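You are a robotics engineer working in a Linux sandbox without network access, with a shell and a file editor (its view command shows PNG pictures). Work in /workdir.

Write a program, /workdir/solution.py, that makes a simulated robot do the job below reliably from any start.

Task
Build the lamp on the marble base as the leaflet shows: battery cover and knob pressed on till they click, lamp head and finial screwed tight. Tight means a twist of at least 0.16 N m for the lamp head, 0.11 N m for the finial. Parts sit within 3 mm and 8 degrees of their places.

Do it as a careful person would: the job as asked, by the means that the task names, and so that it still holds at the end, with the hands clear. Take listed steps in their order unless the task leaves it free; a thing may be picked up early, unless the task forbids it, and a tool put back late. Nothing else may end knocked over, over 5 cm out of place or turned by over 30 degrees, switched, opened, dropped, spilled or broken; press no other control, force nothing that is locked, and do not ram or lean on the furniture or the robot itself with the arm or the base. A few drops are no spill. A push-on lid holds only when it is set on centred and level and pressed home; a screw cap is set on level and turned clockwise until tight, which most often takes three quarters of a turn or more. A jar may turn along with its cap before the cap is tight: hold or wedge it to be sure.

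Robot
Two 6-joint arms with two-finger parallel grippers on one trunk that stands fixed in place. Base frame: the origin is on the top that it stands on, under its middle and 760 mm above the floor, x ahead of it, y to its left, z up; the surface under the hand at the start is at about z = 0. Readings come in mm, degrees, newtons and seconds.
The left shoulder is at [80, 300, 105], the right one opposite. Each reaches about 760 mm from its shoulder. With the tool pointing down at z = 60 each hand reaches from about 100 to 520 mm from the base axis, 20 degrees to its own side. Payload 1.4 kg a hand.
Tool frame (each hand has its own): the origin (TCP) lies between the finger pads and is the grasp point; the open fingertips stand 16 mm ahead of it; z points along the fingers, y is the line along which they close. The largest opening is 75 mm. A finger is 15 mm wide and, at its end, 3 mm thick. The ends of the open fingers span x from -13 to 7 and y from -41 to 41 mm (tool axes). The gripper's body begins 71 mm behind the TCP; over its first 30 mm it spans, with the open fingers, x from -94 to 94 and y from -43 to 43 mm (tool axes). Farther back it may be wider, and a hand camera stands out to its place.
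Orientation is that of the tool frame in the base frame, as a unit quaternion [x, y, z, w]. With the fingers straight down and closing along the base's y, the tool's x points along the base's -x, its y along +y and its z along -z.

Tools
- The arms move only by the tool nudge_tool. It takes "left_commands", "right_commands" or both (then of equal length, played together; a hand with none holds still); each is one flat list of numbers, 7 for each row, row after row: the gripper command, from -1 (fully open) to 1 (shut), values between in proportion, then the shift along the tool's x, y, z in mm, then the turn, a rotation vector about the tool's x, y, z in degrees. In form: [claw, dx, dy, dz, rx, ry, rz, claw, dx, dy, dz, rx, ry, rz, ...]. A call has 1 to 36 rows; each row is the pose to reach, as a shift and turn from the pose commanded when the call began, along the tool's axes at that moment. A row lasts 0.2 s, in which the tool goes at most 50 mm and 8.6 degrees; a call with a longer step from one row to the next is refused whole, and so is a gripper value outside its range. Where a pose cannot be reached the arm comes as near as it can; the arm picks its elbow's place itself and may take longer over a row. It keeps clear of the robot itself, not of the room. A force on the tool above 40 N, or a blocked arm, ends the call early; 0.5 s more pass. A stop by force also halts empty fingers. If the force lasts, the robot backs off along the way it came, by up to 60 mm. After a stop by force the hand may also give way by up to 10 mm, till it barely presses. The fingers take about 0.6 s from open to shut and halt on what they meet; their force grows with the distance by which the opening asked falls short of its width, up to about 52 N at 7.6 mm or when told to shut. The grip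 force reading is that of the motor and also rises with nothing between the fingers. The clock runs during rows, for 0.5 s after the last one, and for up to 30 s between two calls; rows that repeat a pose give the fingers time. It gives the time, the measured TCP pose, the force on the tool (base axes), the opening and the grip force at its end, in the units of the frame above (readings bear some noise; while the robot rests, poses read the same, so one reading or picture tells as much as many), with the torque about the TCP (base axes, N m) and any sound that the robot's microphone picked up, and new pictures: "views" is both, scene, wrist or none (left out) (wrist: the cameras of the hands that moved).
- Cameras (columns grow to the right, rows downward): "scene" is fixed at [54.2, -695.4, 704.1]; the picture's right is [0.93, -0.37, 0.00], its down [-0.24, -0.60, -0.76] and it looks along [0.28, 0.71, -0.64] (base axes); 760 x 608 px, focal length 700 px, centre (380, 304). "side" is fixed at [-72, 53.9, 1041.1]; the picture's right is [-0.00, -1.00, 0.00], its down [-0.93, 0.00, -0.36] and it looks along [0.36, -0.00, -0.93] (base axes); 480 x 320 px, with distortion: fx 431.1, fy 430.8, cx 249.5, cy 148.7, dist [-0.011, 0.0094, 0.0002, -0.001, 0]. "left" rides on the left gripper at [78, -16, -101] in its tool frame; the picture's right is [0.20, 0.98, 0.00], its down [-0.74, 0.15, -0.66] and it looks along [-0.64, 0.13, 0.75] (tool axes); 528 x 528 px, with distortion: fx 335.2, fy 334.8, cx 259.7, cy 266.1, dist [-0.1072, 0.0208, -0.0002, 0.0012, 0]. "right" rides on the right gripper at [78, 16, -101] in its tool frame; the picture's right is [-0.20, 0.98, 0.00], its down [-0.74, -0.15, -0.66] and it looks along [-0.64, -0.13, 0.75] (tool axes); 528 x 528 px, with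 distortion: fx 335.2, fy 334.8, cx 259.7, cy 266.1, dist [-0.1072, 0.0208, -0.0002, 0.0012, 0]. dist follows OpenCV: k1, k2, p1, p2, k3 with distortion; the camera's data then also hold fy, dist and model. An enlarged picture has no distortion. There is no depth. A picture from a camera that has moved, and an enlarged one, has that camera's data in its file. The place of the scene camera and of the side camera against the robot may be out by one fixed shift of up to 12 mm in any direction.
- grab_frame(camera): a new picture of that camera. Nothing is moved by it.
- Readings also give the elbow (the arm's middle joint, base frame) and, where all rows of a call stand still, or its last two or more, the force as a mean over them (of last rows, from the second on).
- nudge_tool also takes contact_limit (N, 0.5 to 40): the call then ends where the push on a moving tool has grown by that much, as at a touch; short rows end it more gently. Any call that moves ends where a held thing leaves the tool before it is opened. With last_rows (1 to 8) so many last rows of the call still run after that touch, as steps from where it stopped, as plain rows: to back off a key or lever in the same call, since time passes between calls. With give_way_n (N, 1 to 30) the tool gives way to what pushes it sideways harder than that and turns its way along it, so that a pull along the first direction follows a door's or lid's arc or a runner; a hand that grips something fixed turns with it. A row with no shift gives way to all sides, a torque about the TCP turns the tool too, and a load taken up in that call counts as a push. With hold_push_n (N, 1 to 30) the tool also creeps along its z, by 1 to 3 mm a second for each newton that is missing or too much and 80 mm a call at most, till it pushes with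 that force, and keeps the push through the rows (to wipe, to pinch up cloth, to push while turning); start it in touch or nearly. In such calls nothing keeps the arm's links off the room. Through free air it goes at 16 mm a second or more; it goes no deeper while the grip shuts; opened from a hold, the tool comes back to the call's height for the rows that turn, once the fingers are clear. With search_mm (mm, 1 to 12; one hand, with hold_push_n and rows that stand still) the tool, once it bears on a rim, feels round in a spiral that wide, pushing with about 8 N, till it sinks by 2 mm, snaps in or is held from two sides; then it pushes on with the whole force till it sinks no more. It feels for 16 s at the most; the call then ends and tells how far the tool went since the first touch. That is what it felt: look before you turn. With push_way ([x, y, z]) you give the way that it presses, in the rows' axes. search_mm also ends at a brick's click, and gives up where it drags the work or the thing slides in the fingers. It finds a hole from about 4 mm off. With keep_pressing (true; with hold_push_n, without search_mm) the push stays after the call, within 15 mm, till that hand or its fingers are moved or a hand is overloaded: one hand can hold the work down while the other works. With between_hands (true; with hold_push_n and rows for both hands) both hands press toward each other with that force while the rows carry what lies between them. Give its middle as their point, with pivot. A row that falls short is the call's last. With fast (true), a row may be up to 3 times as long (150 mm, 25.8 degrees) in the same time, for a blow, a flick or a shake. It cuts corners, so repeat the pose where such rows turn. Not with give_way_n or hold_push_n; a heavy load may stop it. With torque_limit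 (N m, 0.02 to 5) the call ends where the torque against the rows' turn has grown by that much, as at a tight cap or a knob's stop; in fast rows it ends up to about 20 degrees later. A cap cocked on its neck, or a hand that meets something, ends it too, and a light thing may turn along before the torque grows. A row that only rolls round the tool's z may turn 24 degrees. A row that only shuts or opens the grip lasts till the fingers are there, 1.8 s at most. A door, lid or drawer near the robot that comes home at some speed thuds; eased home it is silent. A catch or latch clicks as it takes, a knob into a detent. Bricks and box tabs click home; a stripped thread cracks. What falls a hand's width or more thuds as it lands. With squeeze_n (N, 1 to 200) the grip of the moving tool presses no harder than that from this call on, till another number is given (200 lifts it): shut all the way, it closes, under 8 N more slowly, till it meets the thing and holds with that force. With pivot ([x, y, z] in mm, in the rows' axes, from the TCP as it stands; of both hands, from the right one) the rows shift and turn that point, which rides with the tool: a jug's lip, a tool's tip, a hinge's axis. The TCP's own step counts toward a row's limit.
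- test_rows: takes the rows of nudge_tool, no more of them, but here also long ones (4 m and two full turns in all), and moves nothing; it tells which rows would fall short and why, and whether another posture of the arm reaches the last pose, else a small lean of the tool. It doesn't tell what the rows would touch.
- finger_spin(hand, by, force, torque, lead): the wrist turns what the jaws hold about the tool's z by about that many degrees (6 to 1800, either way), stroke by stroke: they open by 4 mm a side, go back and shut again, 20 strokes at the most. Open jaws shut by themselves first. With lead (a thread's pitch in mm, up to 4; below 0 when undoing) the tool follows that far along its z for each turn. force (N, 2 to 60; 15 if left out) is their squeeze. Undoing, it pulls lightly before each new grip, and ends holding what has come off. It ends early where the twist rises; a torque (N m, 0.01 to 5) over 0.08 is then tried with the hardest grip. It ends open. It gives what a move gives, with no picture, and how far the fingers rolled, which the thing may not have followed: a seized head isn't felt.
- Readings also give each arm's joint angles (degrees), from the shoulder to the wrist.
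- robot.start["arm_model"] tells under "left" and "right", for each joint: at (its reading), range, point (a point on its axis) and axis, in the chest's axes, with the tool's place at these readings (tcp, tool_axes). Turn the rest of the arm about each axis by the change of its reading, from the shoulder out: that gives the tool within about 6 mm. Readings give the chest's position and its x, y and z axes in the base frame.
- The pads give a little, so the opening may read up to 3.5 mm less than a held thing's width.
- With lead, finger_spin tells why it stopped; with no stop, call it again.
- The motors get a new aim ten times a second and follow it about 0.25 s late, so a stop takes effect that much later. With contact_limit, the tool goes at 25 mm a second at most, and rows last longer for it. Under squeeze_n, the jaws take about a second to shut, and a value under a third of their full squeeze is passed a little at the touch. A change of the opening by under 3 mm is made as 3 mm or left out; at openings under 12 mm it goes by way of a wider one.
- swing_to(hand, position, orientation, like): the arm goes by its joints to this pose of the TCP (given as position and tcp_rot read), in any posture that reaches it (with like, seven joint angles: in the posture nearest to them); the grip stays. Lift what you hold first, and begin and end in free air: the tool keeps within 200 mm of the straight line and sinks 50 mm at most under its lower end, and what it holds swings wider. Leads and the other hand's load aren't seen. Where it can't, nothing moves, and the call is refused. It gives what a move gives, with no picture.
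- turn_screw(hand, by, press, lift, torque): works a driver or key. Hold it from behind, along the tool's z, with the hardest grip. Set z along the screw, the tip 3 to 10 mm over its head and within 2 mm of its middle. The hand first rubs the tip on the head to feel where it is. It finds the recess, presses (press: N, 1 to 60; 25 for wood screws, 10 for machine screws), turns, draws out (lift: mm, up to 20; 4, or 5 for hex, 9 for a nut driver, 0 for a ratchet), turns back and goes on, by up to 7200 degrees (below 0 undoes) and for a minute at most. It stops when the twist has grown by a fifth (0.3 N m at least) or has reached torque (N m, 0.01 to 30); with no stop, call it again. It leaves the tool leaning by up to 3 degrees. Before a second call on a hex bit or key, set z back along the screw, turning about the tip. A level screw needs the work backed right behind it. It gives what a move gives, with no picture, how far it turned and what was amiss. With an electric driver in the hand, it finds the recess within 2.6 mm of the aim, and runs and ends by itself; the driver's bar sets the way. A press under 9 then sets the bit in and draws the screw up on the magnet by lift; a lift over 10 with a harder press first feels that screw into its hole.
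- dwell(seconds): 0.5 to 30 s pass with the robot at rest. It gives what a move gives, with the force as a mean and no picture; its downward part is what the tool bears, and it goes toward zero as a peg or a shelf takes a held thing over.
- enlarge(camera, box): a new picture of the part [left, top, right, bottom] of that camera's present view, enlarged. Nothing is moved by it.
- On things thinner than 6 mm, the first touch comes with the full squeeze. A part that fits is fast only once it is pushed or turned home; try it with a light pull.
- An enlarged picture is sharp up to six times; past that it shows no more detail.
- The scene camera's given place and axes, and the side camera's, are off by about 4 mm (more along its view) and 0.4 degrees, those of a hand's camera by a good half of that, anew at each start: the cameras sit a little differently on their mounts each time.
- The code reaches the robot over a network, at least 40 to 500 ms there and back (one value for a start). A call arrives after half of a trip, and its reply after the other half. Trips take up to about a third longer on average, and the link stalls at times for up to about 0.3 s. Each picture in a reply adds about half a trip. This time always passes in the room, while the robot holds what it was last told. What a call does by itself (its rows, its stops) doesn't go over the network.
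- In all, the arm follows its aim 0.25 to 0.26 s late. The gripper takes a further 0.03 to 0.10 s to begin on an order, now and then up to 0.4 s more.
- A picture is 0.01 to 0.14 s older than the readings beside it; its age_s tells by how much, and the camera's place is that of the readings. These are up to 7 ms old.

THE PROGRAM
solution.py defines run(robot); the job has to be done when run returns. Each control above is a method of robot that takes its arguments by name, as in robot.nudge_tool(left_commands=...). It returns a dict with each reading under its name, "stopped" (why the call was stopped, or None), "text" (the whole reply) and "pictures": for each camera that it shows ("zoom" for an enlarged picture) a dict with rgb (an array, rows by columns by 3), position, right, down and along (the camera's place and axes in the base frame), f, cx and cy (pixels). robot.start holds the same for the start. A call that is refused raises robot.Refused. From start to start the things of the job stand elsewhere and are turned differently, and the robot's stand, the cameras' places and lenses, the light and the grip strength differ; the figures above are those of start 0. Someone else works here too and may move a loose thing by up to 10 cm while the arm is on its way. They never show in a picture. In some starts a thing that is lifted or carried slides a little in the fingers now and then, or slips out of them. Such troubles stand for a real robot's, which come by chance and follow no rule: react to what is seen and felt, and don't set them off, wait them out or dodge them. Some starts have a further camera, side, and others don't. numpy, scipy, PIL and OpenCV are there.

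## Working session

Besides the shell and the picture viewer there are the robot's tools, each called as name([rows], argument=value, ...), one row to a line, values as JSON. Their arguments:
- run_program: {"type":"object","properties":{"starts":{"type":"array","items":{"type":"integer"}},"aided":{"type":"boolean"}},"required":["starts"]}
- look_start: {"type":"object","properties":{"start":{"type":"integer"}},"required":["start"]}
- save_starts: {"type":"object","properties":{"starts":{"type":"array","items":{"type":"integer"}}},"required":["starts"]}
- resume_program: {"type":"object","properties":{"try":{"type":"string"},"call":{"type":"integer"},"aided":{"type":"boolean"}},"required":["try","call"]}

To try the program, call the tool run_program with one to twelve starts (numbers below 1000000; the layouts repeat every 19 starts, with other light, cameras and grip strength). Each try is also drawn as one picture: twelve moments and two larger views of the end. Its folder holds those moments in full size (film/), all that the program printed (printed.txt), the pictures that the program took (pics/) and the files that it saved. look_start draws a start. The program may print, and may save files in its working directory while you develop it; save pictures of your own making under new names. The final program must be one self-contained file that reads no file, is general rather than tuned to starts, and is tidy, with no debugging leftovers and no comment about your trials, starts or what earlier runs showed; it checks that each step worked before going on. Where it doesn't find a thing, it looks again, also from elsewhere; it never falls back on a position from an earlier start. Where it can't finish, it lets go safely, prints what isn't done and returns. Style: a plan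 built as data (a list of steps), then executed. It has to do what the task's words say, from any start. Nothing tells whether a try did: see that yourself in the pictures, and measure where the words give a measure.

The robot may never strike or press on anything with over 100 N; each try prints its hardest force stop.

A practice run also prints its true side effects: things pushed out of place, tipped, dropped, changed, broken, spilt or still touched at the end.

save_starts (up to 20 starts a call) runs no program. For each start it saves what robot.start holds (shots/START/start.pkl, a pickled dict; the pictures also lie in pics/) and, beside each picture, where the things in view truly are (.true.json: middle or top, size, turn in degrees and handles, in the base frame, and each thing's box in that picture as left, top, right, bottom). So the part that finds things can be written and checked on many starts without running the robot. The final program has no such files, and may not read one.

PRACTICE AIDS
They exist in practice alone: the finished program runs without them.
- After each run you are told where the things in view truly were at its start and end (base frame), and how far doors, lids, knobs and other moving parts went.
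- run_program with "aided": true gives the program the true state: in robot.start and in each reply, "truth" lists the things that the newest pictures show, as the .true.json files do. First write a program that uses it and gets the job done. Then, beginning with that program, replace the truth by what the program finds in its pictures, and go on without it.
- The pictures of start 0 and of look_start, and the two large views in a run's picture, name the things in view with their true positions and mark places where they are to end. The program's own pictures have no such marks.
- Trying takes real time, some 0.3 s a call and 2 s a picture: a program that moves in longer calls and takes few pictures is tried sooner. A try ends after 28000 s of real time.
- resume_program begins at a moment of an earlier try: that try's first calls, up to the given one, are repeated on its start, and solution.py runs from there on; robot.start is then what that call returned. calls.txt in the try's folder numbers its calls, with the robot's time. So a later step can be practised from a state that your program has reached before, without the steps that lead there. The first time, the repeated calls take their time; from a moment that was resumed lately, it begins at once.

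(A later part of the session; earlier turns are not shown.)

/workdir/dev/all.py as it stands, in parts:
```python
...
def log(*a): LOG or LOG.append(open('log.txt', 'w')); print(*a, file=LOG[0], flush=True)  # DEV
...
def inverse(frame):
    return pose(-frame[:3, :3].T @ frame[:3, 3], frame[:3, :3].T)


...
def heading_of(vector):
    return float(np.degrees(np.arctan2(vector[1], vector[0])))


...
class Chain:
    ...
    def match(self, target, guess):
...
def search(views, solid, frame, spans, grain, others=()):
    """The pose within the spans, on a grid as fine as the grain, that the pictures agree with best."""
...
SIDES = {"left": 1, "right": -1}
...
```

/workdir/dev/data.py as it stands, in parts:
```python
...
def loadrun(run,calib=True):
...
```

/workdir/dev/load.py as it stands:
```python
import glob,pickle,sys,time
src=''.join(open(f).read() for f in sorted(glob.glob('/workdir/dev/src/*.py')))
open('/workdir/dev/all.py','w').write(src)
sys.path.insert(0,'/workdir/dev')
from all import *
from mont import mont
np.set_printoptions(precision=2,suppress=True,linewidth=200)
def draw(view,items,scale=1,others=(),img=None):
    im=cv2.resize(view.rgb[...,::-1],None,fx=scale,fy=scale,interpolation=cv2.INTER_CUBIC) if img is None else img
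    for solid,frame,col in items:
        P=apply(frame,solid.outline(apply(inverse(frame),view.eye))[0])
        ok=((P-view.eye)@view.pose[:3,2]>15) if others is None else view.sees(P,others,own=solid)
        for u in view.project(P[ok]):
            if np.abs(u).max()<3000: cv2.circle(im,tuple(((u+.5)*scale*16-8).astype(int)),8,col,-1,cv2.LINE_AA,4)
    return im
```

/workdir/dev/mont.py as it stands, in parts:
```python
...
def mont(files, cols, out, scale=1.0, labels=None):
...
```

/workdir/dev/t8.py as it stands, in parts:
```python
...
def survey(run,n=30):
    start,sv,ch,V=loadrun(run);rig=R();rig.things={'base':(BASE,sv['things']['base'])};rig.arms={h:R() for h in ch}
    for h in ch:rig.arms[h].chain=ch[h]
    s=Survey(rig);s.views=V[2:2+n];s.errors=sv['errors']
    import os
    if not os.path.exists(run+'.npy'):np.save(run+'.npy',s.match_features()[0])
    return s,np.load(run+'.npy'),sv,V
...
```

run_program(starts=[1,3,4,5,6,7,8,9], aided=true)

```text
start 1: the program ran to its end; ended at 156 s after 70 calls; force stops 0; side effects: none; picture: runs/010_start1/film.png
truly, at the start (base frame, mm): column foot middle [184.0, -163.0, 11.0], turned -93.0 degrees; clear block middle [234.0, -246.0, 18.0], turned -127.0 degrees; spacer ring middle [230.0, -317.0, 5.0], turned -37.0 degrees; amber block middle [408.0, -102.0, 17.0], turned -93.0 degrees; spacer ring middle [347.0, -162.0, 10.0], turned -38.0 degrees; green block middle [247.0, -82.0, 15.0], turned 20.0 degrees; spacer ring middle [359.0, -326.0, 5.0], turned -122.0 degrees; red bead middle [428.0, -260.0, 14.0], turned -72.0 degrees; battery pack middle [297.0, 384.0, 16.0], turned -9.0 degrees; diffuser tube middle [196.0, 237.0, 26.0], turned -93.0 degrees; lampshade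 middle [394.0, 296.0, 49.0], turned -93.0 degrees; battery cover middle [265.0, 251.0, 13.0], turned -5.0 degrees; dimmer knob middle [229.0, 453.0, 9.0], turned 99.0 degrees; lamp head middle [411.0, -162.0, 19.0], turned 25.0 degrees; finial middle [225.0, 335.0, 17.0], turned 98.0 degrees; lamp parts tray middle [319.0, 300.0, 6.0], turned -93.0 degrees
truly, at the end (base frame, mm): column foot middle [184.0, -163.0, 11.0], turned -93.0 degrees; clear block middle [234.0, -246.0, 18.0], turned -127.0 degrees; spacer ring middle [230.0, -317.0, 5.0], turned -37.0 degrees; amber block middle [408.0, -102.0, 17.0], turned -93.0 degrees; spacer ring middle [347.0, -162.0, 10.0], turned -38.0 degrees; green block middle [247.0, -82.0, 15.0], turned 20.0 degrees; spacer ring middle [359.0, -326.0, 5.0], turned -122.0 degrees; red bead middle [428.0, -260.0, 14.0], turned -72.0 degrees; battery pack middle [297.0, 384.0, 16.0], turned -9.0 degrees; diffuser tube middle [196.0, 237.0, 26.0], turned -93.0 degrees; lampshade middle [394.0, 296.0, 49.0], turned -93.0 degrees; battery cover middle [265.0, 251.0, 13.0], turned -5.0 degrees; dimmer knob middle [229.0, 453.0, 9.0], turned 99.0 degrees; lamp head middle [411.0, -162.0, 19.0], turned 25.0 degrees; finial middle [225.0, 335.0, 17.0], turned 98.0 degrees; lamp parts tray middle [319.0, 300.0, 6.0], turned -93.0 degrees
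truly, parts that move: kettle lid turns from 0 (shut) to 82 (open) degrees: -0 at the start, -0 to -0 on the way, -0 at the end
survey 387 80

start 3: the program ran to its end; ended at 156 s after 70 calls; force stops 0; side effects: none; picture: runs/010_start3/film.png
truly, at the start (base frame, mm): column foot middle [212.0, -191.0, 11.0], turned -95.0 degrees; clear block middle [304.0, -139.0, 18.0], turned -42.0 degrees; spacer ring middle [302.0, -218.0, 10.0], turned 145.0 degrees; amber block middle [447.0, -140.0, 17.0], turned -50.0 degrees; spacer ring middle [453.0, -372.0, 5.0], turned 120.0 degrees; green block middle [233.0, -351.0, 10.0], turned 84.0 degrees; spacer ring middle [372.0, -131.0, 10.0], turned 28.0 degrees; red bead middle [177.0, -274.0, 14.0], turned -118.0 degrees; battery pack middle [254.0, 422.0, 11.0], turned 74.0 degrees; diffuser tube middle [270.0, 257.0, 26.0], turned 60.0 degrees; lampshade middle [457.0, 207.0, 49.0], turned -97.0 degrees; battery cover middle [326.0, 208.0, 13.0], turned -9.0 degrees; dimmer knob middle [247.0, 333.0, 14.0], turned -46.0 degrees; lamp head middle [369.0, -245.0, 19.0], turned -35.0 degrees; finial middle [336.0, 411.0, 12.0], turned -148.0 degrees; lamp parts tray middle [384.0, 253.0, 6.0], turned -97.0 degrees
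truly, at the end (base frame, mm): column foot middle [212.0, -191.0, 11.0], turned -95.0 degrees; clear block middle [304.0, -139.0, 18.0], turned -42.0 degrees; spacer ring middle [302.0, -218.0, 10.0], turned 145.0 degrees; amber block middle [447.0, -140.0, 17.0], turned -50.0 degrees; spacer ring middle [453.0, -372.0, 5.0], turned 120.0 degrees; green block middle [233.0, -351.0, 10.0], turned 84.0 degrees; spacer ring middle [372.0, -131.0, 10.0], turned 28.0 degrees; red bead middle [177.0, -274.0, 14.0], turned -118.0 degrees; battery pack middle [254.0, 422.0, 11.0], turned 74.0 degrees; diffuser tube middle [270.0, 257.0, 26.0], turned 60.0 degrees; lampshade middle [457.0, 207.0, 49.0], turned -97.0 degrees; battery cover middle [326.0, 208.0, 13.0], turned -9.0 degrees; dimmer knob middle [247.0, 333.0, 14.0], turned -46.0 degrees; lamp head middle [369.0, -245.0, 19.0], turned -35.0 degrees; finial middle [336.0, 411.0, 12.0], turned -148.0 degrees; lamp parts tray middle [321.0, -200.0, 6.0], turned -95.0 degrees
survey 433 84

start 4: the program ran to its end; ended at 152 s after 70 calls; force stops 0; side effects: none; picture: runs/010_start4/film.png
truly, at the start (base frame, mm): column foot middle [297.0, -290.0, 11.0], turned -7.0 degrees; clear block middle [325.0, -376.0, 18.0], turned 107.0 degrees; spacer ring middle [246.0, -238.0, 10.0], turned -20.0 degrees; amber block middle [441.0, -216.0, 17.0], turned -102.0 degrees; spacer ring middle [371.0, -446.0, 5.0], turned 153.0 degrees; green block middle [308.0, -227.0, 15.0], turned 49.0 degrees; spacer ring middle [191.0, -437.0, 5.0], turned 29.0 degrees; red bead middle [454.0, -445.0, 9.0], turned 103.0 degrees; battery pack middle [275.0, 215.0, 16.0], turned 6.0 degrees;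 diffuser tube middle [194.0, 129.0, 26.0], turned 176.0 degrees; lampshade middle [404.0, 166.0, 49.0], turned -87.0 degrees; battery cover middle [284.0, 125.0, 13.0], turned -43.0 degrees; dimmer knob middle [224.0, 327.0, 9.0], turned 139.0 degrees; lamp head middle [415.0, -290.0, 19.0], turned 159.0 degrees; finial middle [207.0, 178.0, 17.0], turned -10.0 degrees; lamp parts tray middle [360.0, -293.0, 6.0], turned -90.0 degrees
truly, at the end (base frame, mm): column foot middle [297.0, -290.0, 11.0], turned -7.0 degrees; clear block middle [325.0, -376.0, 18.0], turned 107.0 degrees; spacer ring middle [246.0, -238.0, 10.0], turned -20.0 degrees; amber block middle [441.0, -216.0, 17.0], turned -102.0 degrees; spacer ring middle [371.0, -446.0, 5.0], turned 153.0 degrees; green block middle [308.0, -227.0, 15.0], turned 49.0 degrees; spacer ring middle [191.0, -437.0, 5.0], turned 29.0 degrees; red bead middle [454.0, -445.0, 9.0], turned 103.0 degrees; battery pack middle [275.0, 215.0, 16.0], turned 6.0 degrees; diffuser tube middle [194.0, 129.0, 26.0], turned 176.0 degrees; lampshade middle [404.0, 166.0, 49.0], turned -87.0 degrees; battery cover middle [284.0, 125.0, 13.0], turned -43.0 degrees; dimmer knob middle [224.0, 327.0, 9.0], turned 139.0 degrees; lamp head middle [415.0, -290.0, 19.0], turned 159.0 degrees; finial middle [207.0, 178.0, 17.0], turned -10.0 degrees; kettle lid middle [506.0, 422.0, 215.0], turned to -0.0 degrees (shut 0.0, open 82.0)
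truly, parts that move: kettle lid turns from 0 (shut) to 82 (open) degrees: -0 at the start, -0 to -0 on the way, -0 at the end
survey 420 82

start 5: the program ran to its end; ended at 169 s after 70 calls; force stops 0; side effects: none; picture: runs/010_start5/film.png
truly, at the start (base frame, mm): column foot middle [256.0, -265.0, 11.0], turned 39.0 degrees; clear block middle [341.0, -421.0, 13.0], turned 157.0 degrees; spacer ring middle [314.0, -233.0, 10.0], turned -147.0 degrees; amber block middle [486.0, -188.0, 17.0], turned -86.0 degrees; spacer ring middle [367.0, -203.0, 10.0], turned -56.0 degrees; green block middle [425.0, -217.0, 15.0], turned -102.0 degrees; spacer ring middle [242.0, -206.0, 10.0], turned 24.0 degrees; red bead middle [471.0, -359.0, 15.0], turned 171.0 degrees; battery pack middle [253.0, 245.0, 16.0], turned -145.0 degrees; diffuser tube middle [223.0, 112.0, 26.0], turned -86.0 degrees; lampshade middle [412.0, 195.0, 49.0], turned -86.0 degrees; battery cover middle [289.0, 135.0, 13.0], turned 2.0 degrees; dimmer knob middle [292.0, 340.0, 9.0], turned -18.0 degrees; lamp head middle [476.0, -293.0, 19.0], turned -150.0 degrees; finial middle [187.0, 250.0, 17.0], turned -86.0 degrees; lamp parts tray middle [381.0, -268.0, 6.0], turned -86.0 degrees
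truly, at the end (base frame, mm): column foot middle [256.0, -265.0, 11.0], turned 39.0 degrees; clear block middle [341.0, -421.0, 13.0], turned 157.0 degrees; spacer ring middle [314.0, -233.0, 10.0], turned -147.0 degrees; amber block middle [486.0, -188.0, 17.0], turned -86.0 degrees; spacer ring middle [367.0, -203.0, 10.0], turned -56.0 degrees; green block middle [425.0, -217.0, 15.0], turned -102.0 degrees; spacer ring middle [242.0, -206.0, 10.0], turned 24.0 degrees; red bead middle [471.0, -359.0, 15.0], turned 171.0 degrees; battery pack middle [253.0, 245.0, 16.0], turned -145.0 degrees; diffuser tube middle [223.0, 112.0, 26.0], turned -86.0 degrees; lampshade middle [412.0, 195.0, 49.0], turned -86.0 degrees; battery cover middle [289.0, 135.0, 13.0], turned 2.0 degrees; dimmer knob middle [292.0, 340.0, 9.0], turned -18.0 degrees; lamp head middle [476.0, -293.0, 19.0], turned -150.0 degrees; finial middle [187.0, 250.0, 17.0], turned -86.0 degrees; kettle lid middle [469.0, 456.0, 215.0], turned to -0.0 degrees (shut 0.0, open 82.0)
truly, parts that move: kettle lid turns from 0 (shut) to 82 (open) degrees: -0 at the start, -0 to -0 on the way, -0 at the end
survey 437 96

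start 6: the program ran to its end; ended at 160 s after 70 calls; force stops 0; side effects: none; picture: runs/010_start6/film.png
truly, at the start (base frame, mm): column foot middle [322.0, -214.0, 11.0], turned -92.0 degrees; clear block middle [357.0, -300.0, 18.0], turned 50.0 degrees; spacer ring middle [271.0, -244.0, 10.0], turned -106.0 degrees; amber block middle [504.0, -128.0, 17.0], turned -20.0 degrees; spacer ring middle [391.0, -162.0, 10.0], turned 77.0 degrees; green block middle [490.0, -280.0, 15.0], turned 104.0 degrees; spacer ring middle [348.0, -370.0, 5.0], turned -55.0 degrees; red bead middle [505.0, -337.0, 9.0], turned 119.0 degrees; battery pack middle [289.0, 302.0, 16.0], turned 9.0 degrees; diffuser tube middle [235.0, 171.0, 26.0], turned -84.0 degrees; lampshade middle [420.0, 278.0, 49.0], turned -87.0 degrees; battery cover middle [295.0, 218.0, 13.0], turned -177.0 degrees; dimmer knob middle [244.0, 331.0, 14.0], turned -83.0 degrees; lamp head middle [480.0, -211.0, 19.0], turned 17.0 degrees; finial middle [239.0, 390.0, 12.0], turned -28.0 degrees; lamp parts tray middle [346.0, 253.0, 6.0], turned -84.0 degrees
truly, at the end (base frame, mm): column foot middle [322.0, -214.0, 11.0], turned -92.0 degrees; clear block middle [357.0, -300.0, 18.0], turned 50.0 degrees; spacer ring middle [271.0, -244.0, 10.0], turned -106.0 degrees; amber block middle [504.0, -128.0, 17.0], turned -20.0 degrees; spacer ring middle [391.0, -162.0, 10.0], turned 77.0 degrees; green block middle [490.0, -280.0, 15.0], turned 104.0 degrees; spacer ring middle [348.0, -370.0, 5.0], turned -55.0 degrees; red bead middle [505.0, -337.0, 9.0], turned 119.0 degrees; battery pack middle [289.0, 302.0, 16.0], turned 9.0 degrees; diffuser tube middle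 [235.0, 171.0, 26.0], turned -84.0 degrees; lampshade middle [420.0, 278.0, 49.0], turned -87.0 degrees; battery cover middle [295.0, 218.0, 13.0], turned -177.0 degrees; dimmer knob middle [244.0, 331.0, 14.0], turned -83.0 degrees; lamp head middle [480.0, -211.0, 19.0], turned 17.0 degrees; finial middle [239.0, 390.0, 12.0], turned -28.0 degrees; lamp parts tray middle [346.0, 253.0, 6.0], turned -84.0 degrees
truly, parts that move: kettle lid turns from 0 (shut) to 82 (open) degrees: -0 at the start, -0 to -0 on the way, -0 at the end
survey 429 92

start 7: the program ran to its end; ended at 160 s after 70 calls; force stops 0; side effects: none; picture: runs/010_start7/film.png
truly, at the start (base frame, mm): column foot middle [323.0, -332.0, 6.0], turned -11.0 degrees; clear block middle [390.0, -194.0, 18.0], turned -16.0 degrees; spacer ring middle [196.0, -329.0, 5.0], turned -172.0 degrees; amber block middle [459.0, -120.0, 17.0], turned -94.0 degrees; spacer ring middle [232.0, -102.0, 10.0], turned 157.0 degrees; green block middle [287.0, -142.0, 15.0], turned -153.0 degrees; spacer ring middle [224.0, -229.0, 10.0], turned 9.0 degrees; red bead middle [408.0, -334.0, 9.0], turned -104.0 degrees; battery pack middle [311.0, 335.0, 16.0], turned -3.0 degrees; diffuser tube middle [316.0, 435.0, 21.0], turned 48.0 degrees; lampshade middle [432.0, 267.0, 49.0], turned -96.0 degrees; battery cover middle [234.0, 206.0, 13.0], turned 177.0 degrees; dimmer knob middle [220.0, 443.0, 9.0], turned -127.0 degrees; lamp head middle [303.0, -216.0, 19.0], turned -164.0 degrees; finial middle [313.0, 267.0, 17.0], turned 134.0 degrees; lamp parts tray middle [357.0, 275.0, 6.0], turned -96.0 degrees
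truly, at the end (base frame, mm): column foot middle [323.0, -332.0, 6.0], turned -11.0 degrees; clear block middle [390.0, -194.0, 18.0], turned -16.0 degrees; spacer ring middle [196.0, -329.0, 5.0], turned -172.0 degrees; amber block middle [459.0, -120.0, 17.0], turned -94.0 degrees; spacer ring middle [232.0, -102.0, 10.0], turned 157.0 degrees; green block middle [287.0, -142.0, 15.0], turned -153.0 degrees; spacer ring middle [224.0, -229.0, 10.0], turned 9.0 degrees; red bead middle [408.0, -334.0, 9.0], turned -104.0 degrees; battery pack middle [311.0, 335.0, 16.0], turned -3.0 degrees; diffuser tube middle [316.0, 435.0, 21.0], turned 48.0 degrees; lampshade middle [432.0, 267.0, 49.0], turned -96.0 degrees; battery cover middle [234.0, 206.0, 13.0], turned 177.0 degrees; dimmer knob middle [220.0, 443.0, 9.0], turned -127.0 degrees; lamp head middle [303.0, -216.0, 19.0], turned -164.0 degrees; finial middle [313.0, 267.0, 17.0], turned 134.0 degrees; lamp parts tray middle [357.0, 275.0, 6.0], turned -96.0 degrees
truly, parts that move: kettle lid turns from 0 (shut) to 82 (open) degrees: -0 at the start, -0 to -0 on the way, -0 at the end
survey 425 90

start 8: the program ran to its end; ended at 170 s after 70 calls; force stops 0; side effects: none; picture: runs/010_start8/film.png
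truly, at the start (base frame, mm): column foot middle [244.0, -418.0, 6.0], turned 23.0 degrees; clear block middle [465.0, -443.0, 13.0], turned -171.0 degrees; spacer ring middle [401.0, -425.0, 5.0], turned 37.0 degrees; amber block middle [481.0, -223.0, 17.0], turned -95.0 degrees; spacer ring middle [293.0, -321.0, 10.0], turned -72.0 degrees; green block middle [364.0, -234.0, 15.0], turned 122.0 degrees; spacer ring middle [226.0, -222.0, 10.0], turned -101.0 degrees; red bead middle [468.0, -368.0, 14.0], turned -95.0 degrees; battery pack middle [370.0, 339.0, 11.0], turned 135.0 degrees; diffuser tube middle [274.0, 110.0, 26.0], turned -93.0 degrees; lampshade middle [473.0, 170.0, 49.0], turned -93.0 degrees; battery cover middle [338.0, 161.0, 13.0], turned 81.0 degrees; dimmer knob middle [270.0, 278.0, 14.0], turned -61.0 degrees; lamp head middle [446.0, -315.0, 19.0], turned -128.0 degrees; finial middle [277.0, 163.0, 17.0], turned 18.0 degrees; lamp parts tray middle [365.0, -285.0, 6.0], turned -95.0 degrees
truly, at the end (base frame, mm): column foot middle [244.0, -418.0, 6.0], turned 23.0 degrees; clear block middle [465.0, -443.0, 13.0], turned -171.0 degrees; spacer ring middle [401.0, -425.0, 5.0], turned 37.0 degrees; amber block middle [481.0, -223.0, 17.0], turned -95.0 degrees; spacer ring middle [293.0, -321.0, 10.0], turned -72.0 degrees; green block middle [364.0, -234.0, 15.0], turned 122.0 degrees; spacer ring middle [226.0, -222.0, 10.0], turned -101.0 degrees; red bead middle [468.0, -368.0, 14.0], turned -95.0 degrees; battery pack middle [370.0, 339.0, 11.0], turned 135.0 degrees; diffuser tube middle [274.0, 110.0, 26.0], turned -93.0 degrees; lampshade middle [473.0, 170.0, 49.0], turned -93.0 degrees; battery cover middle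 [338.0, 161.0, 13.0], turned 81.0 degrees; dimmer knob middle [270.0, 278.0, 14.0], turned -61.0 degrees; lamp head middle [446.0, -315.0, 19.0], turned -128.0 degrees; finial middle [277.0, 163.0, 17.0], turned 18.0 degrees; lamp parts tray middle [398.0, 174.0, 6.0], turned -93.0 degrees
survey 437 92

start 9: the program ran to its end; ended at 159 s after 70 calls; force stops 0; side effects: none; picture: runs/010_start9/film.png
truly, at the start (base frame, mm): column foot middle [252.0, -282.0, 6.0], turned 85.0 degrees; clear block middle [419.0, -190.0, 18.0], turned -103.0 degrees; spacer ring middle [337.0, -38.0, 10.0], turned 6.0 degrees; amber block middle [362.0, -108.0, 17.0], turned -162.0 degrees; spacer ring middle [228.0, -46.0, 10.0], turned -44.0 degrees; green block middle [298.0, -134.0, 15.0], turned 159.0 degrees; spacer ring middle [431.0, -45.0, 10.0], turned 85.0 degrees; red bead middle [529.0, -193.0, 14.0], turned -2.0 degrees; battery pack middle [202.0, 489.0, 11.0], turned 151.0 degrees; diffuser tube middle [255.0, 369.0, 26.0], turned -117.0 degrees; lampshade middle [396.0, 360.0, 49.0], turned -83.0 degrees; battery cover middle [226.0, 253.0, 13.0], turned 116.0 degrees; dimmer knob middle [194.0, 411.0, 14.0], turned -83.0 degrees; lamp head middle [444.0, -96.0, 19.0], turned 125.0 degrees; finial middle [150.0, 480.0, 12.0], turned 89.0 degrees; lamp parts tray middle [322.0, 351.0, 6.0], turned -83.0 degrees
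truly, at the end (base frame, mm): column foot middle [252.0, -282.0, 6.0], turned 85.0 degrees; clear block middle [419.0, -190.0, 18.0], turned -103.0 degrees; spacer ring middle [337.0, -38.0, 10.0], turned 6.0 degrees; amber block middle [362.0, -108.0, 17.0], turned -162.0 degrees; spacer ring middle [228.0, -46.0, 10.0], turned -44.0 degrees; green block middle [298.0, -134.0, 15.0], turned 159.0 degrees; spacer ring middle [431.0, -45.0, 10.0], turned 85.0 degrees; red bead middle [529.0, -193.0, 14.0], turned -2.0 degrees; battery pack middle [202.0, 489.0, 11.0], turned 151.0 degrees; diffuser tube middle [255.0, 369.0, 26.0], turned -117.0 degrees; lampshade middle [396.0, 360.0, 49.0], turned -83.0 degrees; battery cover middle [226.0, 253.0, 13.0], turned 116.0 degrees; dimmer knob middle [194.0, 411.0, 14.0], turned -83.0 degrees; lamp head middle [444.0, -96.0, 19.0], turned 125.0 degrees; finial middle [150.0, 480.0, 12.0], turned 89.0 degrees; lamp parts tray middle [322.0, 351.0, 6.0], turned -83.0 degrees
survey 386 79
```

run_program(starts=[10,11,12,14,15,16,17,18], aided=true)

```text
start 10: the program ran to its end; ended at 155 s after 70 calls; force stops 0; side effects: none; picture: runs/011_start10/film.png
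truly, at the start (base frame, mm): column foot middle [244.0, -289.0, 11.0], turned -160.0 degrees; clear block middle [335.0, -356.0, 18.0], turned -60.0 degrees; spacer ring middle [219.0, -420.0, 5.0], turned -126.0 degrees; amber block middle [471.0, -256.0, 17.0], turned 37.0 degrees; spacer ring middle [436.0, -322.0, 10.0], turned 170.0 degrees; green block middle [471.0, -417.0, 10.0], turned 40.0 degrees; spacer ring middle [284.0, -196.0, 10.0], turned -39.0 degrees; red bead middle [514.0, -351.0, 14.0], turned -72.0 degrees; battery pack middle [296.0, 242.0, 16.0], turned 6.0 degrees; diffuser tube middle [279.0, 338.0, 21.0], turned -120.0 degrees; lampshade middle [425.0, 194.0, 49.0], turned -87.0 degrees; battery cover middle [301.0, 135.0, 13.0], turned 1.0 degrees; dimmer knob middle [236.0, 124.0, 14.0], turned -141.0 degrees; lamp head middle [351.0, -262.0, 19.0], turned -86.0 degrees; finial middle [205.0, 172.0, 17.0], turned -28.0 degrees; lamp parts tray middle [373.0, -274.0, 6.0], turned -88.0 degrees
truly, at the end (base frame, mm): column foot middle [244.0, -289.0, 11.0], turned -160.0 degrees; clear block middle [335.0, -356.0, 18.0], turned -60.0 degrees; spacer ring middle [219.0, -420.0, 5.0], turned -126.0 degrees; amber block middle [471.0, -256.0, 17.0], turned 37.0 degrees; spacer ring middle [436.0, -322.0, 10.0], turned 170.0 degrees; green block middle [471.0, -417.0, 10.0], turned 40.0 degrees; spacer ring middle [284.0, -196.0, 10.0], turned -39.0 degrees; red bead middle [514.0, -351.0, 14.0], turned -72.0 degrees; battery pack middle [296.0, 242.0, 16.0], turned 6.0 degrees; diffuser tube middle [279.0, 338.0, 21.0], turned -120.0 degrees; lampshade middle [425.0, 194.0, 49.0], turned -87.0 degrees; battery cover middle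 [301.0, 135.0, 13.0], turned 1.0 degrees; dimmer knob middle [236.0, 124.0, 14.0], turned -141.0 degrees; lamp head middle [351.0, -262.0, 19.0], turned -86.0 degrees; finial middle [205.0, 172.0, 17.0], turned -28.0 degrees; lamp parts tray middle [373.0, -274.0, 6.0], turned -88.0 degrees
survey 541 116

start 11: the program ran to its end; ended at 179 s after 70 calls; force stops 0; side effects: none; picture: runs/011_start11/film.png
truly, at the start (base frame, mm): column foot middle [399.0, -139.0, 11.0], turned 178.0 degrees; clear block middle [303.0, -365.0, 13.0], turned 150.0 degrees; spacer ring middle [504.0, -132.0, 10.0], turned -87.0 degrees; amber block middle [485.0, -352.0, 12.0], turned -104.0 degrees; spacer ring middle [501.0, -217.0, 10.0], turned 5.0 degrees; green block middle [442.0, -223.0, 15.0], turned -89.0 degrees; spacer ring middle [241.0, -256.0, 10.0], turned -27.0 degrees; red bead middle [327.0, -153.0, 14.0], turned -9.0 degrees; battery pack middle [301.0, 296.0, 16.0], turned 9.0 degrees; diffuser tube middle [246.0, 165.0, 26.0], turned -84.0 degrees; lampshade middle [433.0, 255.0, 49.0], turned -84.0 degrees; battery cover middle [316.0, 233.0, 13.0], turned 102.0 degrees; dimmer knob middle [198.0, 385.0, 9.0], turned 6.0 degrees; lamp head middle [347.0, -254.0, 19.0], turned 28.0 degrees; finial middle [255.0, 282.0, 17.0], turned 45.0 degrees; lamp parts tray middle [358.0, 247.0, 6.0], turned -84.0 degrees
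truly, at the end (base frame, mm): column foot middle [399.0, -139.0, 11.0], turned 178.0 degrees; clear block middle [303.0, -365.0, 13.0], turned 150.0 degrees; spacer ring middle [504.0, -132.0, 10.0], turned -87.0 degrees; amber block middle [485.0, -352.0, 12.0], turned -104.0 degrees; spacer ring middle [501.0, -217.0, 10.0], turned 5.0 degrees; green block middle [442.0, -223.0, 15.0], turned -89.0 degrees; spacer ring middle [241.0, -256.0, 10.0], turned -27.0 degrees; red bead middle [327.0, -153.0, 14.0], turned -9.0 degrees; battery pack middle [301.0, 296.0, 16.0], turned 9.0 degrees; diffuser tube middle [246.0, 165.0, 26.0], turned -84.0 degrees; lampshade middle [433.0, 255.0, 49.0], turned -84.0 degrees; battery cover middle [316.0, 233.0, 13.0], turned 102.0 degrees; dimmer knob middle [198.0, 385.0, 9.0], turned 6.0 degrees; lamp head middle [347.0, -254.0, 19.0], turned 28.0 degrees; finial middle [255.0, 282.0, 17.0], turned 45.0 degrees; lamp parts tray middle [358.0, 247.0, 6.0], turned -84.0 degrees
truly, parts that move: kettle lid turns from 0 (shut) to 82 (open) degrees: -0 at the start, -0 to -0 on the way, -0 at the end
survey 549 111

start 12: the program ran to its end; ended at 156 s after 71 calls; force stops 0; side effects: none; picture: runs/011_start12/film.png
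truly, at the start (base frame, mm): column foot middle [391.0, -174.0, 11.0], turned -177.0 degrees; clear block middle [336.0, -292.0, 18.0], turned -94.0 degrees; spacer ring middle [411.0, -237.0, 10.0], turned -49.0 degrees; amber block middle [456.0, -154.0, 17.0], turned -94.0 degrees; spacer ring middle [295.0, -202.0, 10.0], turned -3.0 degrees; green block middle [265.0, -365.0, 10.0], turned 120.0 degrees; spacer ring middle [467.0, -362.0, 5.0], turned 28.0 degrees; red bead middle [406.0, -369.0, 9.0], turned 83.0 degrees; battery pack middle [308.0, 405.0, 11.0], turned 41.0 degrees; diffuser tube middle [242.0, 187.0, 26.0], turned -95.0 degrees; lampshade middle [443.0, 238.0, 49.0], turned -95.0 degrees; battery cover middle [312.0, 199.0, 13.0], turned -7.0 degrees; dimmer knob middle [245.0, 408.0, 9.0], turned -51.0 degrees; lamp head middle [276.0, -261.0, 19.0], turned -6.0 degrees; finial middle [240.0, 254.0, 17.0], turned 14.0 degrees; lamp parts tray middle [368.0, 246.0, 6.0], turned -95.0 degrees
truly, at the end (base frame, mm): column foot middle [391.0, -174.0, 11.0], turned -177.0 degrees; clear block middle [336.0, -292.0, 18.0], turned -94.0 degrees; spacer ring middle [411.0, -237.0, 10.0], turned -49.0 degrees; amber block middle [456.0, -154.0, 17.0], turned -94.0 degrees; spacer ring middle [295.0, -202.0, 10.0], turned -3.0 degrees; green block middle [265.0, -365.0, 10.0], turned 120.0 degrees; spacer ring middle [467.0, -362.0, 5.0], turned 28.0 degrees; red bead middle [406.0, -369.0, 9.0], turned 83.0 degrees; battery pack middle [308.0, 405.0, 11.0], turned 41.0 degrees; diffuser tube middle [242.0, 187.0, 26.0], turned -95.0 degrees; lampshade middle [443.0, 238.0, 49.0], turned -95.0 degrees; battery cover middle [312.0, 199.0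, 13.0], turned -7.0 degrees; dimmer knob middle [245.0, 408.0, 9.0], turned -51.0 degrees; lamp head middle [276.0, -261.0, 19.0], turned -6.0 degrees; finial middle [240.0, 254.0, 17.0], turned 14.0 degrees; lamp parts tray middle [341.0, -219.0, 6.0], turned -94.0 degrees
survey 529 117

start 14: the program ran to its end; ended at 150 s after 70 calls; force stops 0; side effects: none; picture: runs/011_start14/film.png
truly, at the start (base frame, mm): column foot middle [305.0, -286.0, 11.0], turned -84.0 degrees; clear block middle [385.0, -281.0, 18.0], turned -60.0 degrees; spacer ring middle [294.0, -236.0, 10.0], turned -9.0 degrees; amber block middle [494.0, -201.0, 17.0], turned 73.0 degrees; spacer ring middle [423.0, -424.0, 5.0], turned -100.0 degrees; green block middle [360.0, -214.0, 15.0], turned 8.0 degrees; spacer ring middle [283.0, -437.0, 5.0], turned -115.0 degrees; red bead middle [562.0, -407.0, 9.0], turned 167.0 degrees; battery pack middle [279.0, 253.0, 16.0], turned -18.0 degrees; diffuser tube middle [239.0, 95.0, 26.0], turned -71.0 degrees; lampshade middle [432.0, 227.0, 49.0], turned 2.0 degrees; battery cover middle [291.0, 156.0, 13.0], turned -5.0 degrees; dimmer knob middle [226.0, 279.0, 14.0], turned -149.0 degrees; lamp head middle [518.0, -286.0, 19.0], turned 153.0 degrees; finial middle [216.0, 217.0, 17.0], turned -29.0 degrees; lamp parts tray middle [414.0, -274.0, 6.0], turned -84.0 degrees
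truly, at the end (base frame, mm): column foot middle [305.0, -286.0, 11.0], turned -84.0 degrees; clear block middle [385.0, -281.0, 18.0], turned -60.0 degrees; spacer ring middle [294.0, -236.0, 10.0], turned -9.0 degrees; amber block middle [494.0, -201.0, 17.0], turned 73.0 degrees; spacer ring middle [423.0, -424.0, 5.0], turned -100.0 degrees; green block middle [360.0, -214.0, 15.0], turned 8.0 degrees; spacer ring middle [283.0, -437.0, 5.0], turned -115.0 degrees; red bead middle [562.0, -407.0, 9.0], turned 167.0 degrees; battery pack middle [279.0, 253.0, 16.0], turned -18.0 degrees; lampshade middle [432.0, 227.0, 49.0], turned 2.0 degrees; dimmer knob middle [226.0, 279.0, 14.0], turned -149.0 degrees; lamp head middle [518.0, -286.0, 19.0], turned 153.0 degrees; finial middle [216.0, 217.0, 17.0], turned -29.0 degrees; kettle lid middle [480.0, 453.0, 215.0], turned to -0.0 degrees (shut 0.0, open 82.0); water jug middle [230.0, 500.0, 105.0], turned 116.0 degrees; lamp parts tray middle [363.0, 193.0, 6.0], turned -84.0 degrees
truly, parts that move: kettle lid turns from 0 (shut) to 82 (open) degrees: -0 at the start, -0 to -0 on the way, -0 at the end
survey 487 111

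start 15: the program ran to its end; ended at 157 s after 70 calls; force stops 0; side effects: none; picture: runs/011_start15/film.png
truly, at the start (base frame, mm): column foot middle [254.0, -397.0, 6.0], turned -170.0 degrees; clear block middle [243.0, -164.0, 18.0], turned -57.0 degrees; spacer ring middle [257.0, -267.0, 10.0], turned -37.0 degrees; amber block middle [490.0, -389.0, 12.0], turned 59.0 degrees; spacer ring middle [392.0, -389.0, 5.0], turned 73.0 degrees; green block middle [326.0, -185.0, 15.0], turned 168.0 degrees; spacer ring middle [469.0, -152.0, 10.0], turned 114.0 degrees; red bead middle [370.0, -251.0, 14.0], turned 147.0 degrees; battery pack middle [291.0, 248.0, 16.0], turned 8.0 degrees; diffuser tube middle [246.0, 141.0, 26.0], turned -44.0 degrees; lampshade middle [429.0, 232.0, 49.0], turned -88.0 degrees; battery cover middle [304.0, 175.0, 13.0], turned 0.0 degrees; dimmer knob middle [299.0, 378.0, 9.0], turned 36.0 degrees; lamp head middle [445.0, -246.0, 19.0], turned -11.0 degrees; finial middle [213.0, 236.0, 17.0], turned -123.0 degrees; lamp parts tray middle [373.0, -241.0, 6.0], turned -88.0 degrees
truly, at the end (base frame, mm): column foot middle [254.0, -397.0, 6.0], turned -170.0 degrees; clear block middle [243.0, -164.0, 18.0], turned -57.0 degrees; spacer ring middle [257.0, -267.0, 10.0], turned -37.0 degrees; amber block middle [490.0, -389.0, 12.0], turned 59.0 degrees; spacer ring middle [392.0, -389.0, 5.0], turned 73.0 degrees; green block middle [326.0, -185.0, 15.0], turned 168.0 degrees; spacer ring middle [469.0, -152.0, 10.0], turned 114.0 degrees; red bead middle [370.0, -251.0, 14.0], turned 147.0 degrees; battery pack middle [291.0, 248.0, 16.0], turned 8.0 degrees; diffuser tube middle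 [246.0, 141.0, 26.0], turned -44.0 degrees; lampshade middle [429.0, 232.0, 49.0], turned -88.0 degrees; battery cover middle [304.0, 175.0, 13.0], turned 0.0 degrees; dimmer knob middle [299.0, 378.0, 9.0], turned 36.0 degrees; lamp head middle [445.0, -246.0, 19.0], turned -11.0 degrees; finial middle [213.0, 236.0, 17.0], turned -123.0 degrees; lamp parts tray middle [354.0, 229.0, 6.0], turned -88.0 degrees
truly, parts that move: kettle lid turns from 0 (shut) to 82 (open) degrees: -0 at the start, -0 to -0 on the way, -0 at the end
survey 474 111

start 16: the program ran to its end; ended at 152 s after 70 calls; force stops 0; side effects: none; picture: runs/011_start16/film.png
truly, at the start (base frame, mm): column foot middle [232.0, -266.0, 11.0], turned -39.0 degrees; clear block middle [380.0, -277.0, 18.0], turned -178.0 degrees; spacer ring middle [416.0, -209.0, 10.0], turned -8.0 degrees; amber block middle [479.0, -310.0, 17.0], turned 165.0 degrees; spacer ring middle [293.0, -383.0, 5.0], turned 130.0 degrees; green block middle [355.0, -342.0, 15.0], turned -66.0 degrees; spacer ring middle [482.0, -173.0, 10.0], turned 30.0 degrees; red bead middle [376.0, -400.0, 9.0], turned 89.0 degrees; battery pack middle [289.0, 276.0, 16.0], turned 64.0 degrees; diffuser tube middle [201.0, 147.0, 26.0], turned 42.0 degrees; lampshade middle [414.0, 205.0, 49.0], turned -92.0 degrees; battery cover middle [283.0, 209.0, 13.0], turned 179.0 degrees; dimmer knob middle [212.0, 205.0, 14.0], turned -25.0 degrees; lamp head middle [361.0, -189.0, 19.0], turned 73.0 degrees; finial middle [267.0, 369.0, 12.0], turned -10.0 degrees; lamp parts tray middle [368.0, -248.0, 6.0], turned -89.0 degrees
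truly, at the end (base frame, mm): column foot middle [232.0, -266.0, 11.0], turned -39.0 degrees; clear block middle [380.0, -277.0, 18.0], turned -178.0 degrees; spacer ring middle [416.0, -209.0, 10.0], turned -8.0 degrees; amber block middle [479.0, -310.0, 17.0], turned 165.0 degrees; spacer ring middle [293.0, -383.0, 5.0], turned 130.0 degrees; green block middle [355.0, -342.0, 15.0], turned -66.0 degrees; spacer ring middle [482.0, -173.0, 10.0], turned 30.0 degrees; red bead middle [376.0, -400.0, 9.0], turned 89.0 degrees; battery pack middle [289.0, 276.0, 16.0], turned 64.0 degrees; diffuser tube middle [201.0, 147.0, 26.0], turned 42.0 degrees; lampshade middle [405.0, 176.0, 49.0], turned -92.0 degrees; battery cover middle [283.0, 209.0, 13.0], turned 179.0 degrees; dimmer knob middle [212.0, 205.0, 14.0], turned -25.0 degrees; lamp head middle [361.0, -189.0, 19.0], turned 73.0 degrees; finial middle [267.0, 369.0, 12.0], turned -10.0 degrees; lamp parts tray middle [368.0, -248.0, 6.0], turned -89.0 degrees
survey 515 111

start 17: the program ran to its end; ended at 171 s after 70 calls; force stops 0; side effects: none; picture: runs/011_start17/film.png
truly, at the start (base frame, mm): column foot middle [433.0, -270.0, 11.0], turned -14.0 degrees; clear block middle [479.0, -347.0, 13.0], turned 50.0 degrees; spacer ring middle [448.0, -158.0, 10.0], turned -78.0 degrees; amber block middle [495.0, -122.0, 17.0], turned -86.0 degrees; spacer ring middle [383.0, -344.0, 5.0], turned -125.0 degrees; green block middle [376.0, -147.0, 15.0], turned 94.0 degrees; spacer ring middle [310.0, -141.0, 10.0], turned 168.0 degrees; red bead middle [313.0, -367.0, 9.0], turned 36.0 degrees; battery pack middle [317.0, 278.0, 16.0], turned -102.0 degrees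; diffuser tube middle [236.0, 172.0, 26.0], turned 8.0 degrees; lampshade middle [441.0, 270.0, 49.0], turned -84.0 degrees; battery cover middle [320.0, 206.0, 13.0], turned 4.0 degrees; dimmer knob middle [267.0, 345.0, 14.0], turned 124.0 degrees; lamp head middle [509.0, -192.0, 19.0], turned 98.0 degrees; finial middle [241.0, 233.0, 17.0], turned -156.0 degrees; lamp parts tray middle [366.0, 263.0, 6.0], turned -84.0 degrees
truly, at the end (base frame, mm): column foot middle [433.0, -270.0, 11.0], turned -14.0 degrees; clear block middle [479.0, -347.0, 13.0], turned 50.0 degrees; spacer ring middle [448.0, -158.0, 10.0], turned -78.0 degrees; amber block middle [495.0, -122.0, 17.0], turned -86.0 degrees; spacer ring middle [383.0, -344.0, 5.0], turned -125.0 degrees; green block middle [376.0, -147.0, 15.0], turned 94.0 degrees; spacer ring middle [310.0, -141.0, 10.0], turned 168.0 degrees; red bead middle [313.0, -367.0, 9.0], turned 36.0 degrees; battery pack middle [317.0, 278.0, 16.0], turned -102.0 degrees; diffuser tube middle [236.0, 172.0, 26.0], turned 8.0 degrees; lampshade middle [441.0, 270.0, 49.0], turned -84.0 degrees; battery cover middle [320.0, 206.0, 13.0], turned 4.0 degrees; dimmer knob middle [267.0, 345.0, 14.0], turned 124.0 degrees; lamp head middle [509.0, -192.0, 19.0], turned 98.0 degrees; finial middle [241.0, 233.0, 17.0], turned -156.0 degrees; lamp parts tray middle [366.0, 263.0, 6.0], turned -84.0 degrees
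survey 522 111

start 18: the program ran to its end; ended at 174 s after 70 calls; force stops 0; side effects: none; picture: runs/011_start18/film.png
truly, at the start (base frame, mm): column foot middle [194.0, -181.0, 11.0], turned 118.0 degrees; clear block middle [297.0, -300.0, 18.0], turned 88.0 degrees; spacer ring middle [456.0, -230.0, 10.0], turned -63.0 degrees; amber block middle [450.0, -156.0, 17.0], turned -127.0 degrees; spacer ring middle [250.0, -367.0, 5.0], turned 124.0 degrees; green block middle [271.0, -163.0, 15.0], turned -48.0 degrees; spacer ring middle [376.0, -225.0, 10.0], turned 174.0 degrees; red bead middle [340.0, -380.0, 9.0], turned -74.0 degrees; battery pack middle [296.0, 207.0, 16.0], turned 127.0 degrees; diffuser tube middle [218.0, 186.0, 26.0], turned -96.0 degrees; lampshade middle [419.0, 235.0, 49.0], turned -96.0 degrees; battery cover middle [248.0, 316.0, 13.0], turned 157.0 degrees; dimmer knob middle [239.0, 241.0, 14.0], turned 120.0 degrees; lamp head middle [437.0, -290.0, 19.0], turned -104.0 degrees; finial middle [247.0, 399.0, 12.0], turned -56.0 degrees; lamp parts tray middle [345.0, 243.0, 6.0], turned -96.0 degrees
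truly, at the end (base frame, mm): column foot middle [194.0, -181.0, 11.0], turned 118.0 degrees; clear block middle [297.0, -300.0, 18.0], turned 88.0 degrees; spacer ring middle [456.0, -230.0, 10.0], turned -63.0 degrees; amber block middle [450.0, -156.0, 17.0], turned -127.0 degrees; spacer ring middle [250.0, -367.0, 5.0], turned 124.0 degrees; green block middle [271.0, -163.0, 15.0], turned -48.0 degrees; spacer ring middle [376.0, -225.0, 10.0], turned 174.0 degrees; red bead middle [340.0, -380.0, 9.0], turned -74.0 degrees; battery pack middle [296.0, 207.0, 16.0], turned 127.0 degrees; diffuser tube middle [218.0, 186.0, 26.0], turned -96.0 degrees; lampshade middle [419.0, 235.0, 49.0], turned -96.0 degrees; battery cover middle [248.0, 316.0, 13.0], turned 157.0 degrees; dimmer knob middle [239.0, 241.0, 14.0], turned 120.0 degrees; lamp head middle [437.0, -290.0, 19.0], turned -104.0 degrees; finial middle [247.0, 399.0, 12.0], turned -56.0 degrees; lamp parts tray middle [325.0, -226.0, 6.0], turned -97.0 degrees
truly, parts that move: kettle lid turns from 0 (shut) to 82 (open) degrees: -0 at the start, -0 to -0 on the way, -0 at the end
survey 537 112
```

```bash
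cd /workdir/dev
cat >> data.py <<'EOF'
RUNS={k:('009' if k in(0,2,13) else '010' if k<10 else '011')+f'_start{k}' for k in range(19)}
EOF
cat > t11.py <<'EOF'
from data import *
for k,r in RUNS.items():
    sv=pickle.load(open(f'../runs/{r}/survey.pkl','rb'));T=sv['things'];b=T['base']
    tb=[t for t in sv['truth'] if t['name']=='lamp base']
    L=open(f'../runs/{r}/log.txt').read().split('\n')
    lv=[l for l in L if l.startswith('level')][-1].split()[1:3];ft=[l for l in L if l.startswith('feat')][-1].split()[1:3]
    sup=[l.split()[-1][:4] for l in L if l.startswith(('base','tray'))]
    print(k,b[:2,3].round(),round(heading_of(b[:3,0]),1),(b[:2,3]-tb[0]['centre'][:2]).round() if tb else '',round(heading_of(b[:3,0])-tb[0]['yaw']-90,1) if tb else '',[(inverse(b)@T[s+' tray'])[:2,3].round() for s in SIDES],[x[:5] for x in lv],ft,sup)
    for t in sv['truth']:
        if t.get('tilt',0)>3 and t['name']!='lamp head':print('    ',t['name'],t['tilt'],t['size'])
print(set(t['name'] for k,r in RUNS.items() for t in pickle.load(open(f'../runs/{r}/survey.pkl','rb'))['truth']))
print([t for t in sv['truth'] if t['name'] in('lamp base','finial','battery cover','lamp head')])
EOF
python3 t11.py | sed 's/array//g'
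```

```text
0 [408.  42.] 4.9   [([-48., 232.]), ([ -33., -236.])] ['0.165', '0.686'] ['3742', '3366'] ['0.66', '0.53', '0.72']
1 [327.  61.] -4.1   [([-32., 234.]), ([ -30., -236.])] ['0.149', '0.705'] ['3187', '2880'] ['0.68', '0.51', '0.65']
2 [403.  71.] 4.2   [([-32., 235.]), ([ -56., -248.])] ['0.219', '0.828'] ['4194', '3750'] ['0.64', '0.56', '0.75']
     battery pack 90 [20.0, 52.0, 22.0]
3 [394.  22.] -5.8   [([-30., 234.]), ([ -44., -225.])] ['0.156', '1.015'] ['3713', '3388'] ['0.66', '0.54', '0.65']
4 [399. -54.] 0.3   [([-69., 220.]), ([ -37., -235.])] ['0.142', '0.970'] ['3573', '3300'] ['0.64', '0.52', '0.68']
5 [408. -25.] 6.1   [([-38., 227.]), ([ -40., -234.])] ['0.157', '0.959'] ['4293', '3853'] ['0.65', '0.51', '0.64']
6 [392.  30.] 6.7   [([-33., 237.]), ([ -41., -234.])] ['0.139', '1.024'] ['3869', '3520'] ['0.65', '0.56', '0.65']
7 [381.  63.] -0.8   [([-48., 225.]), ([ -34., -236.])] ['0.178', '0.949'] ['4009', '3596'] ['0.65', '0.48', '0.68']
8 [415. -32.] -2.3   [([-39., 227.]), ([ -33., -237.])] ['0.229', '1.032'] ['3894', '3349'] ['0.66', '0.56', '0.68']
9 [374. 128.] 8.0   [([-31., 236.]), ([ -32., -237.])] ['0.157', '0.659'] ['3218', '2915'] ['0.66', '0.54', '0.65']
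10 [387. -46.] 0.4   [([-41., 231.]), ([ -35., -236.])] ['0.150', '0.997'] ['3967', '3619'] ['0.64', '0.55', '0.67']
11 [422.  31.] 5.1   [([-46., 224.]), ([ -59., -221.])] ['0.134', '1.007'] ['4104', '3623'] ['0.65', '0.53', '0.68']
12 [398.   2.] -5.3   [([-33., 233.]), ([ -37., -238.])] ['0.150', '0.904'] ['4085', '3712'] ['0.65', '0.53', '0.67']
13 [388. -87.] 6.8   [([-32., 236.]), ([ -32., -235.])] ['0.153', '0.649'] ['3145', '2801'] ['0.67', '0.57', '0.70']
14 [416. -37.] 6.2   [([-31., 237.]), ([ -37., -235.])] ['0.124', '0.942'] ['3363', '3095'] ['0.64', '0.54', '0.65']
15 [398.   7.] 4.6   [([-30., 237.]), ([ -39., -233.])] ['0.167', '0.931'] ['3647', '3259'] ['0.66', '0.52', '0.69']
16 [401. -25.] -0.7   [([-60., 223.]), ([ -35., -236.])] ['0.178', '0.952'] ['4338', '3929'] ['0.63', '0.50', '0.69']
17 [424.  34.] 5.4   [([-35., 238.]), ([ -55., -231.])] ['0.133', '0.914'] ['4170', '3767'] ['0.63', '0.55', '0.65']
18 [374.   1.] -8.0   [([-65., 232.]), ([ -27., -237.])] ['0.140', '0.768'] ['3082', '2827'] ['0.65', '0.53', '0.61']
{'green block', 'water jug', 'lamp head', 'lamp parts tray', 'lampshade', 'marble lamp base', 'clear block', 'amber block', 'diffuser tube', 'column foot', 'kettle lid', 'spacer ring', 'red bead', 'battery cover', 'kettle', 'dimmer knob', 'finial', 'poetry book', 'battery pack'}
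[{'name': 'battery cover', 'centre': [248.0, 316.0, 13.0], 'size': [29.0, 61.0, 16.0], 'yaw': 157.0, 'tilt': 0, 'foot_top_z': [5.0, 21.0]}, {'name': 'lamp head', 'centre': [437.0, -290.0, 19.0], 'size': [40.0, 40.0, 82.0], 'yaw': -104.0, 'tilt': 102, 'foot_top_z': [-9.0, 47.0]}, {'name': 'finial', 'centre': [247.0, 399.0, 12.0], 'size': [23.0, 23.0, 23.0], 'yaw': -56.0, 'tilt': 0, 'foot_top_z': [0.0, 23.0]}]
```

```bash
cd /workdir/dev && grep CLOSE ../runs/009_start0/log.txt ../runs/009_start2/log.txt | grep -E "finial|batt|knob|base|head" | sed 's/.*start//; s/log.txt:CLOSE//' | tr '\n' ';' ; cat > t12.py <<'EOF'
from data import *
import re
ims=[];lab=[]
for run in ('009_start0','009_start2'):
    start,sv,ch,V=loadrun(run);n={}
    for l in open(f'../runs/{run}/log.txt'):
        if m:=re.match(r'CLOSE (.*) \[(.*)\] (\d+)',l):
            if re.search('finial|batt|knob',m[1]):
                n[m[1]]=n.get(m[1],0)+1
                if n[m[1]]<=(3 if 'pack' in m[1] or 'fin' in m[1] else 1):ims.append(V[int(m[3])].rgb[...,::-1]);lab.append(run[-1]+' '+m[3])
    if run[-1]=='0':
        for i in(44,46,47,77):ims.append(V[i].rgb[...,::-1]);lab.append(i)
mont(ims,5,'m.png',.55,lab)
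EOF
python3 t12.py
```

```text
0/ lamp base [408.26  42.14 160.  ] 44;0/ lamp base [408.26  42.14 160.  ] 45;0/ lamp base [412.71  -9.67  30.  ] 46;0/ lamp base [412.71  -9.67  30.  ] 47;0/ lamp base [412.71  -9.67  30.  ] 48;0/ lamp head [ 424. -219.   19.] 49;0/ lamp head [ 424. -219.   19.] 50;0/ lamp head [ 424. -219.   19.] 51;0/ dimmer knob [202. 418.   9.] 64;0/ dimmer knob [202. 418.   9.] 65;0/ finial [209. 262.  17.] 66;0/ battery cover [283. 280.  13.] 70;0/ battery cover [283. 280.  13.] 71;0/ battery cover [283. 280.  13.] 72;0/ battery pack [291. 356.  16.] 73;0/ battery pack [291. 356.  16.] 74;0/ battery pack [291. 356.  16.] 75;0/ lamp base [403.81  93.95  34.  ] 76;0/ lamp base [403.81  93.95  34.  ] 77;0/ lamp base [403.81  93.95  34.  ] 78;2/ lamp base [402.68  71.33 160.  ] 48;2/ lamp base [402.68  71.33 160.  ] 49;2/ lamp base [406.46  19.47  30.  ] 50;2/ lamp base [406.46  19.47  30.  ] 51;2/ lamp head [ 443. -181.   19.] 52;2/ lamp head [ 443. -181.   19.] 53;2/ lamp head [ 443. -181.   19.] 54;2/ battery pack [159. 442.  10.] 61;2/ dimmer knob [229. 279.  14.] 65;2/ finial [246. 331.  17.] 66;2/ finial [246. 331.  17.] 67;2/ finial [246. 331.  17.] 68;2/ battery cover [296. 248.  13.] 69;2/ battery cover [296. 248.  13.] 70;2/ battery cover [296. 248.  13.] 71;2/ lamp base [398.89 123.19  34.  ] 72;2/ lamp base [398.89 123.19  34.  ] 73;2/ lamp base [398.89 123.19  34.  ] 74;
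```

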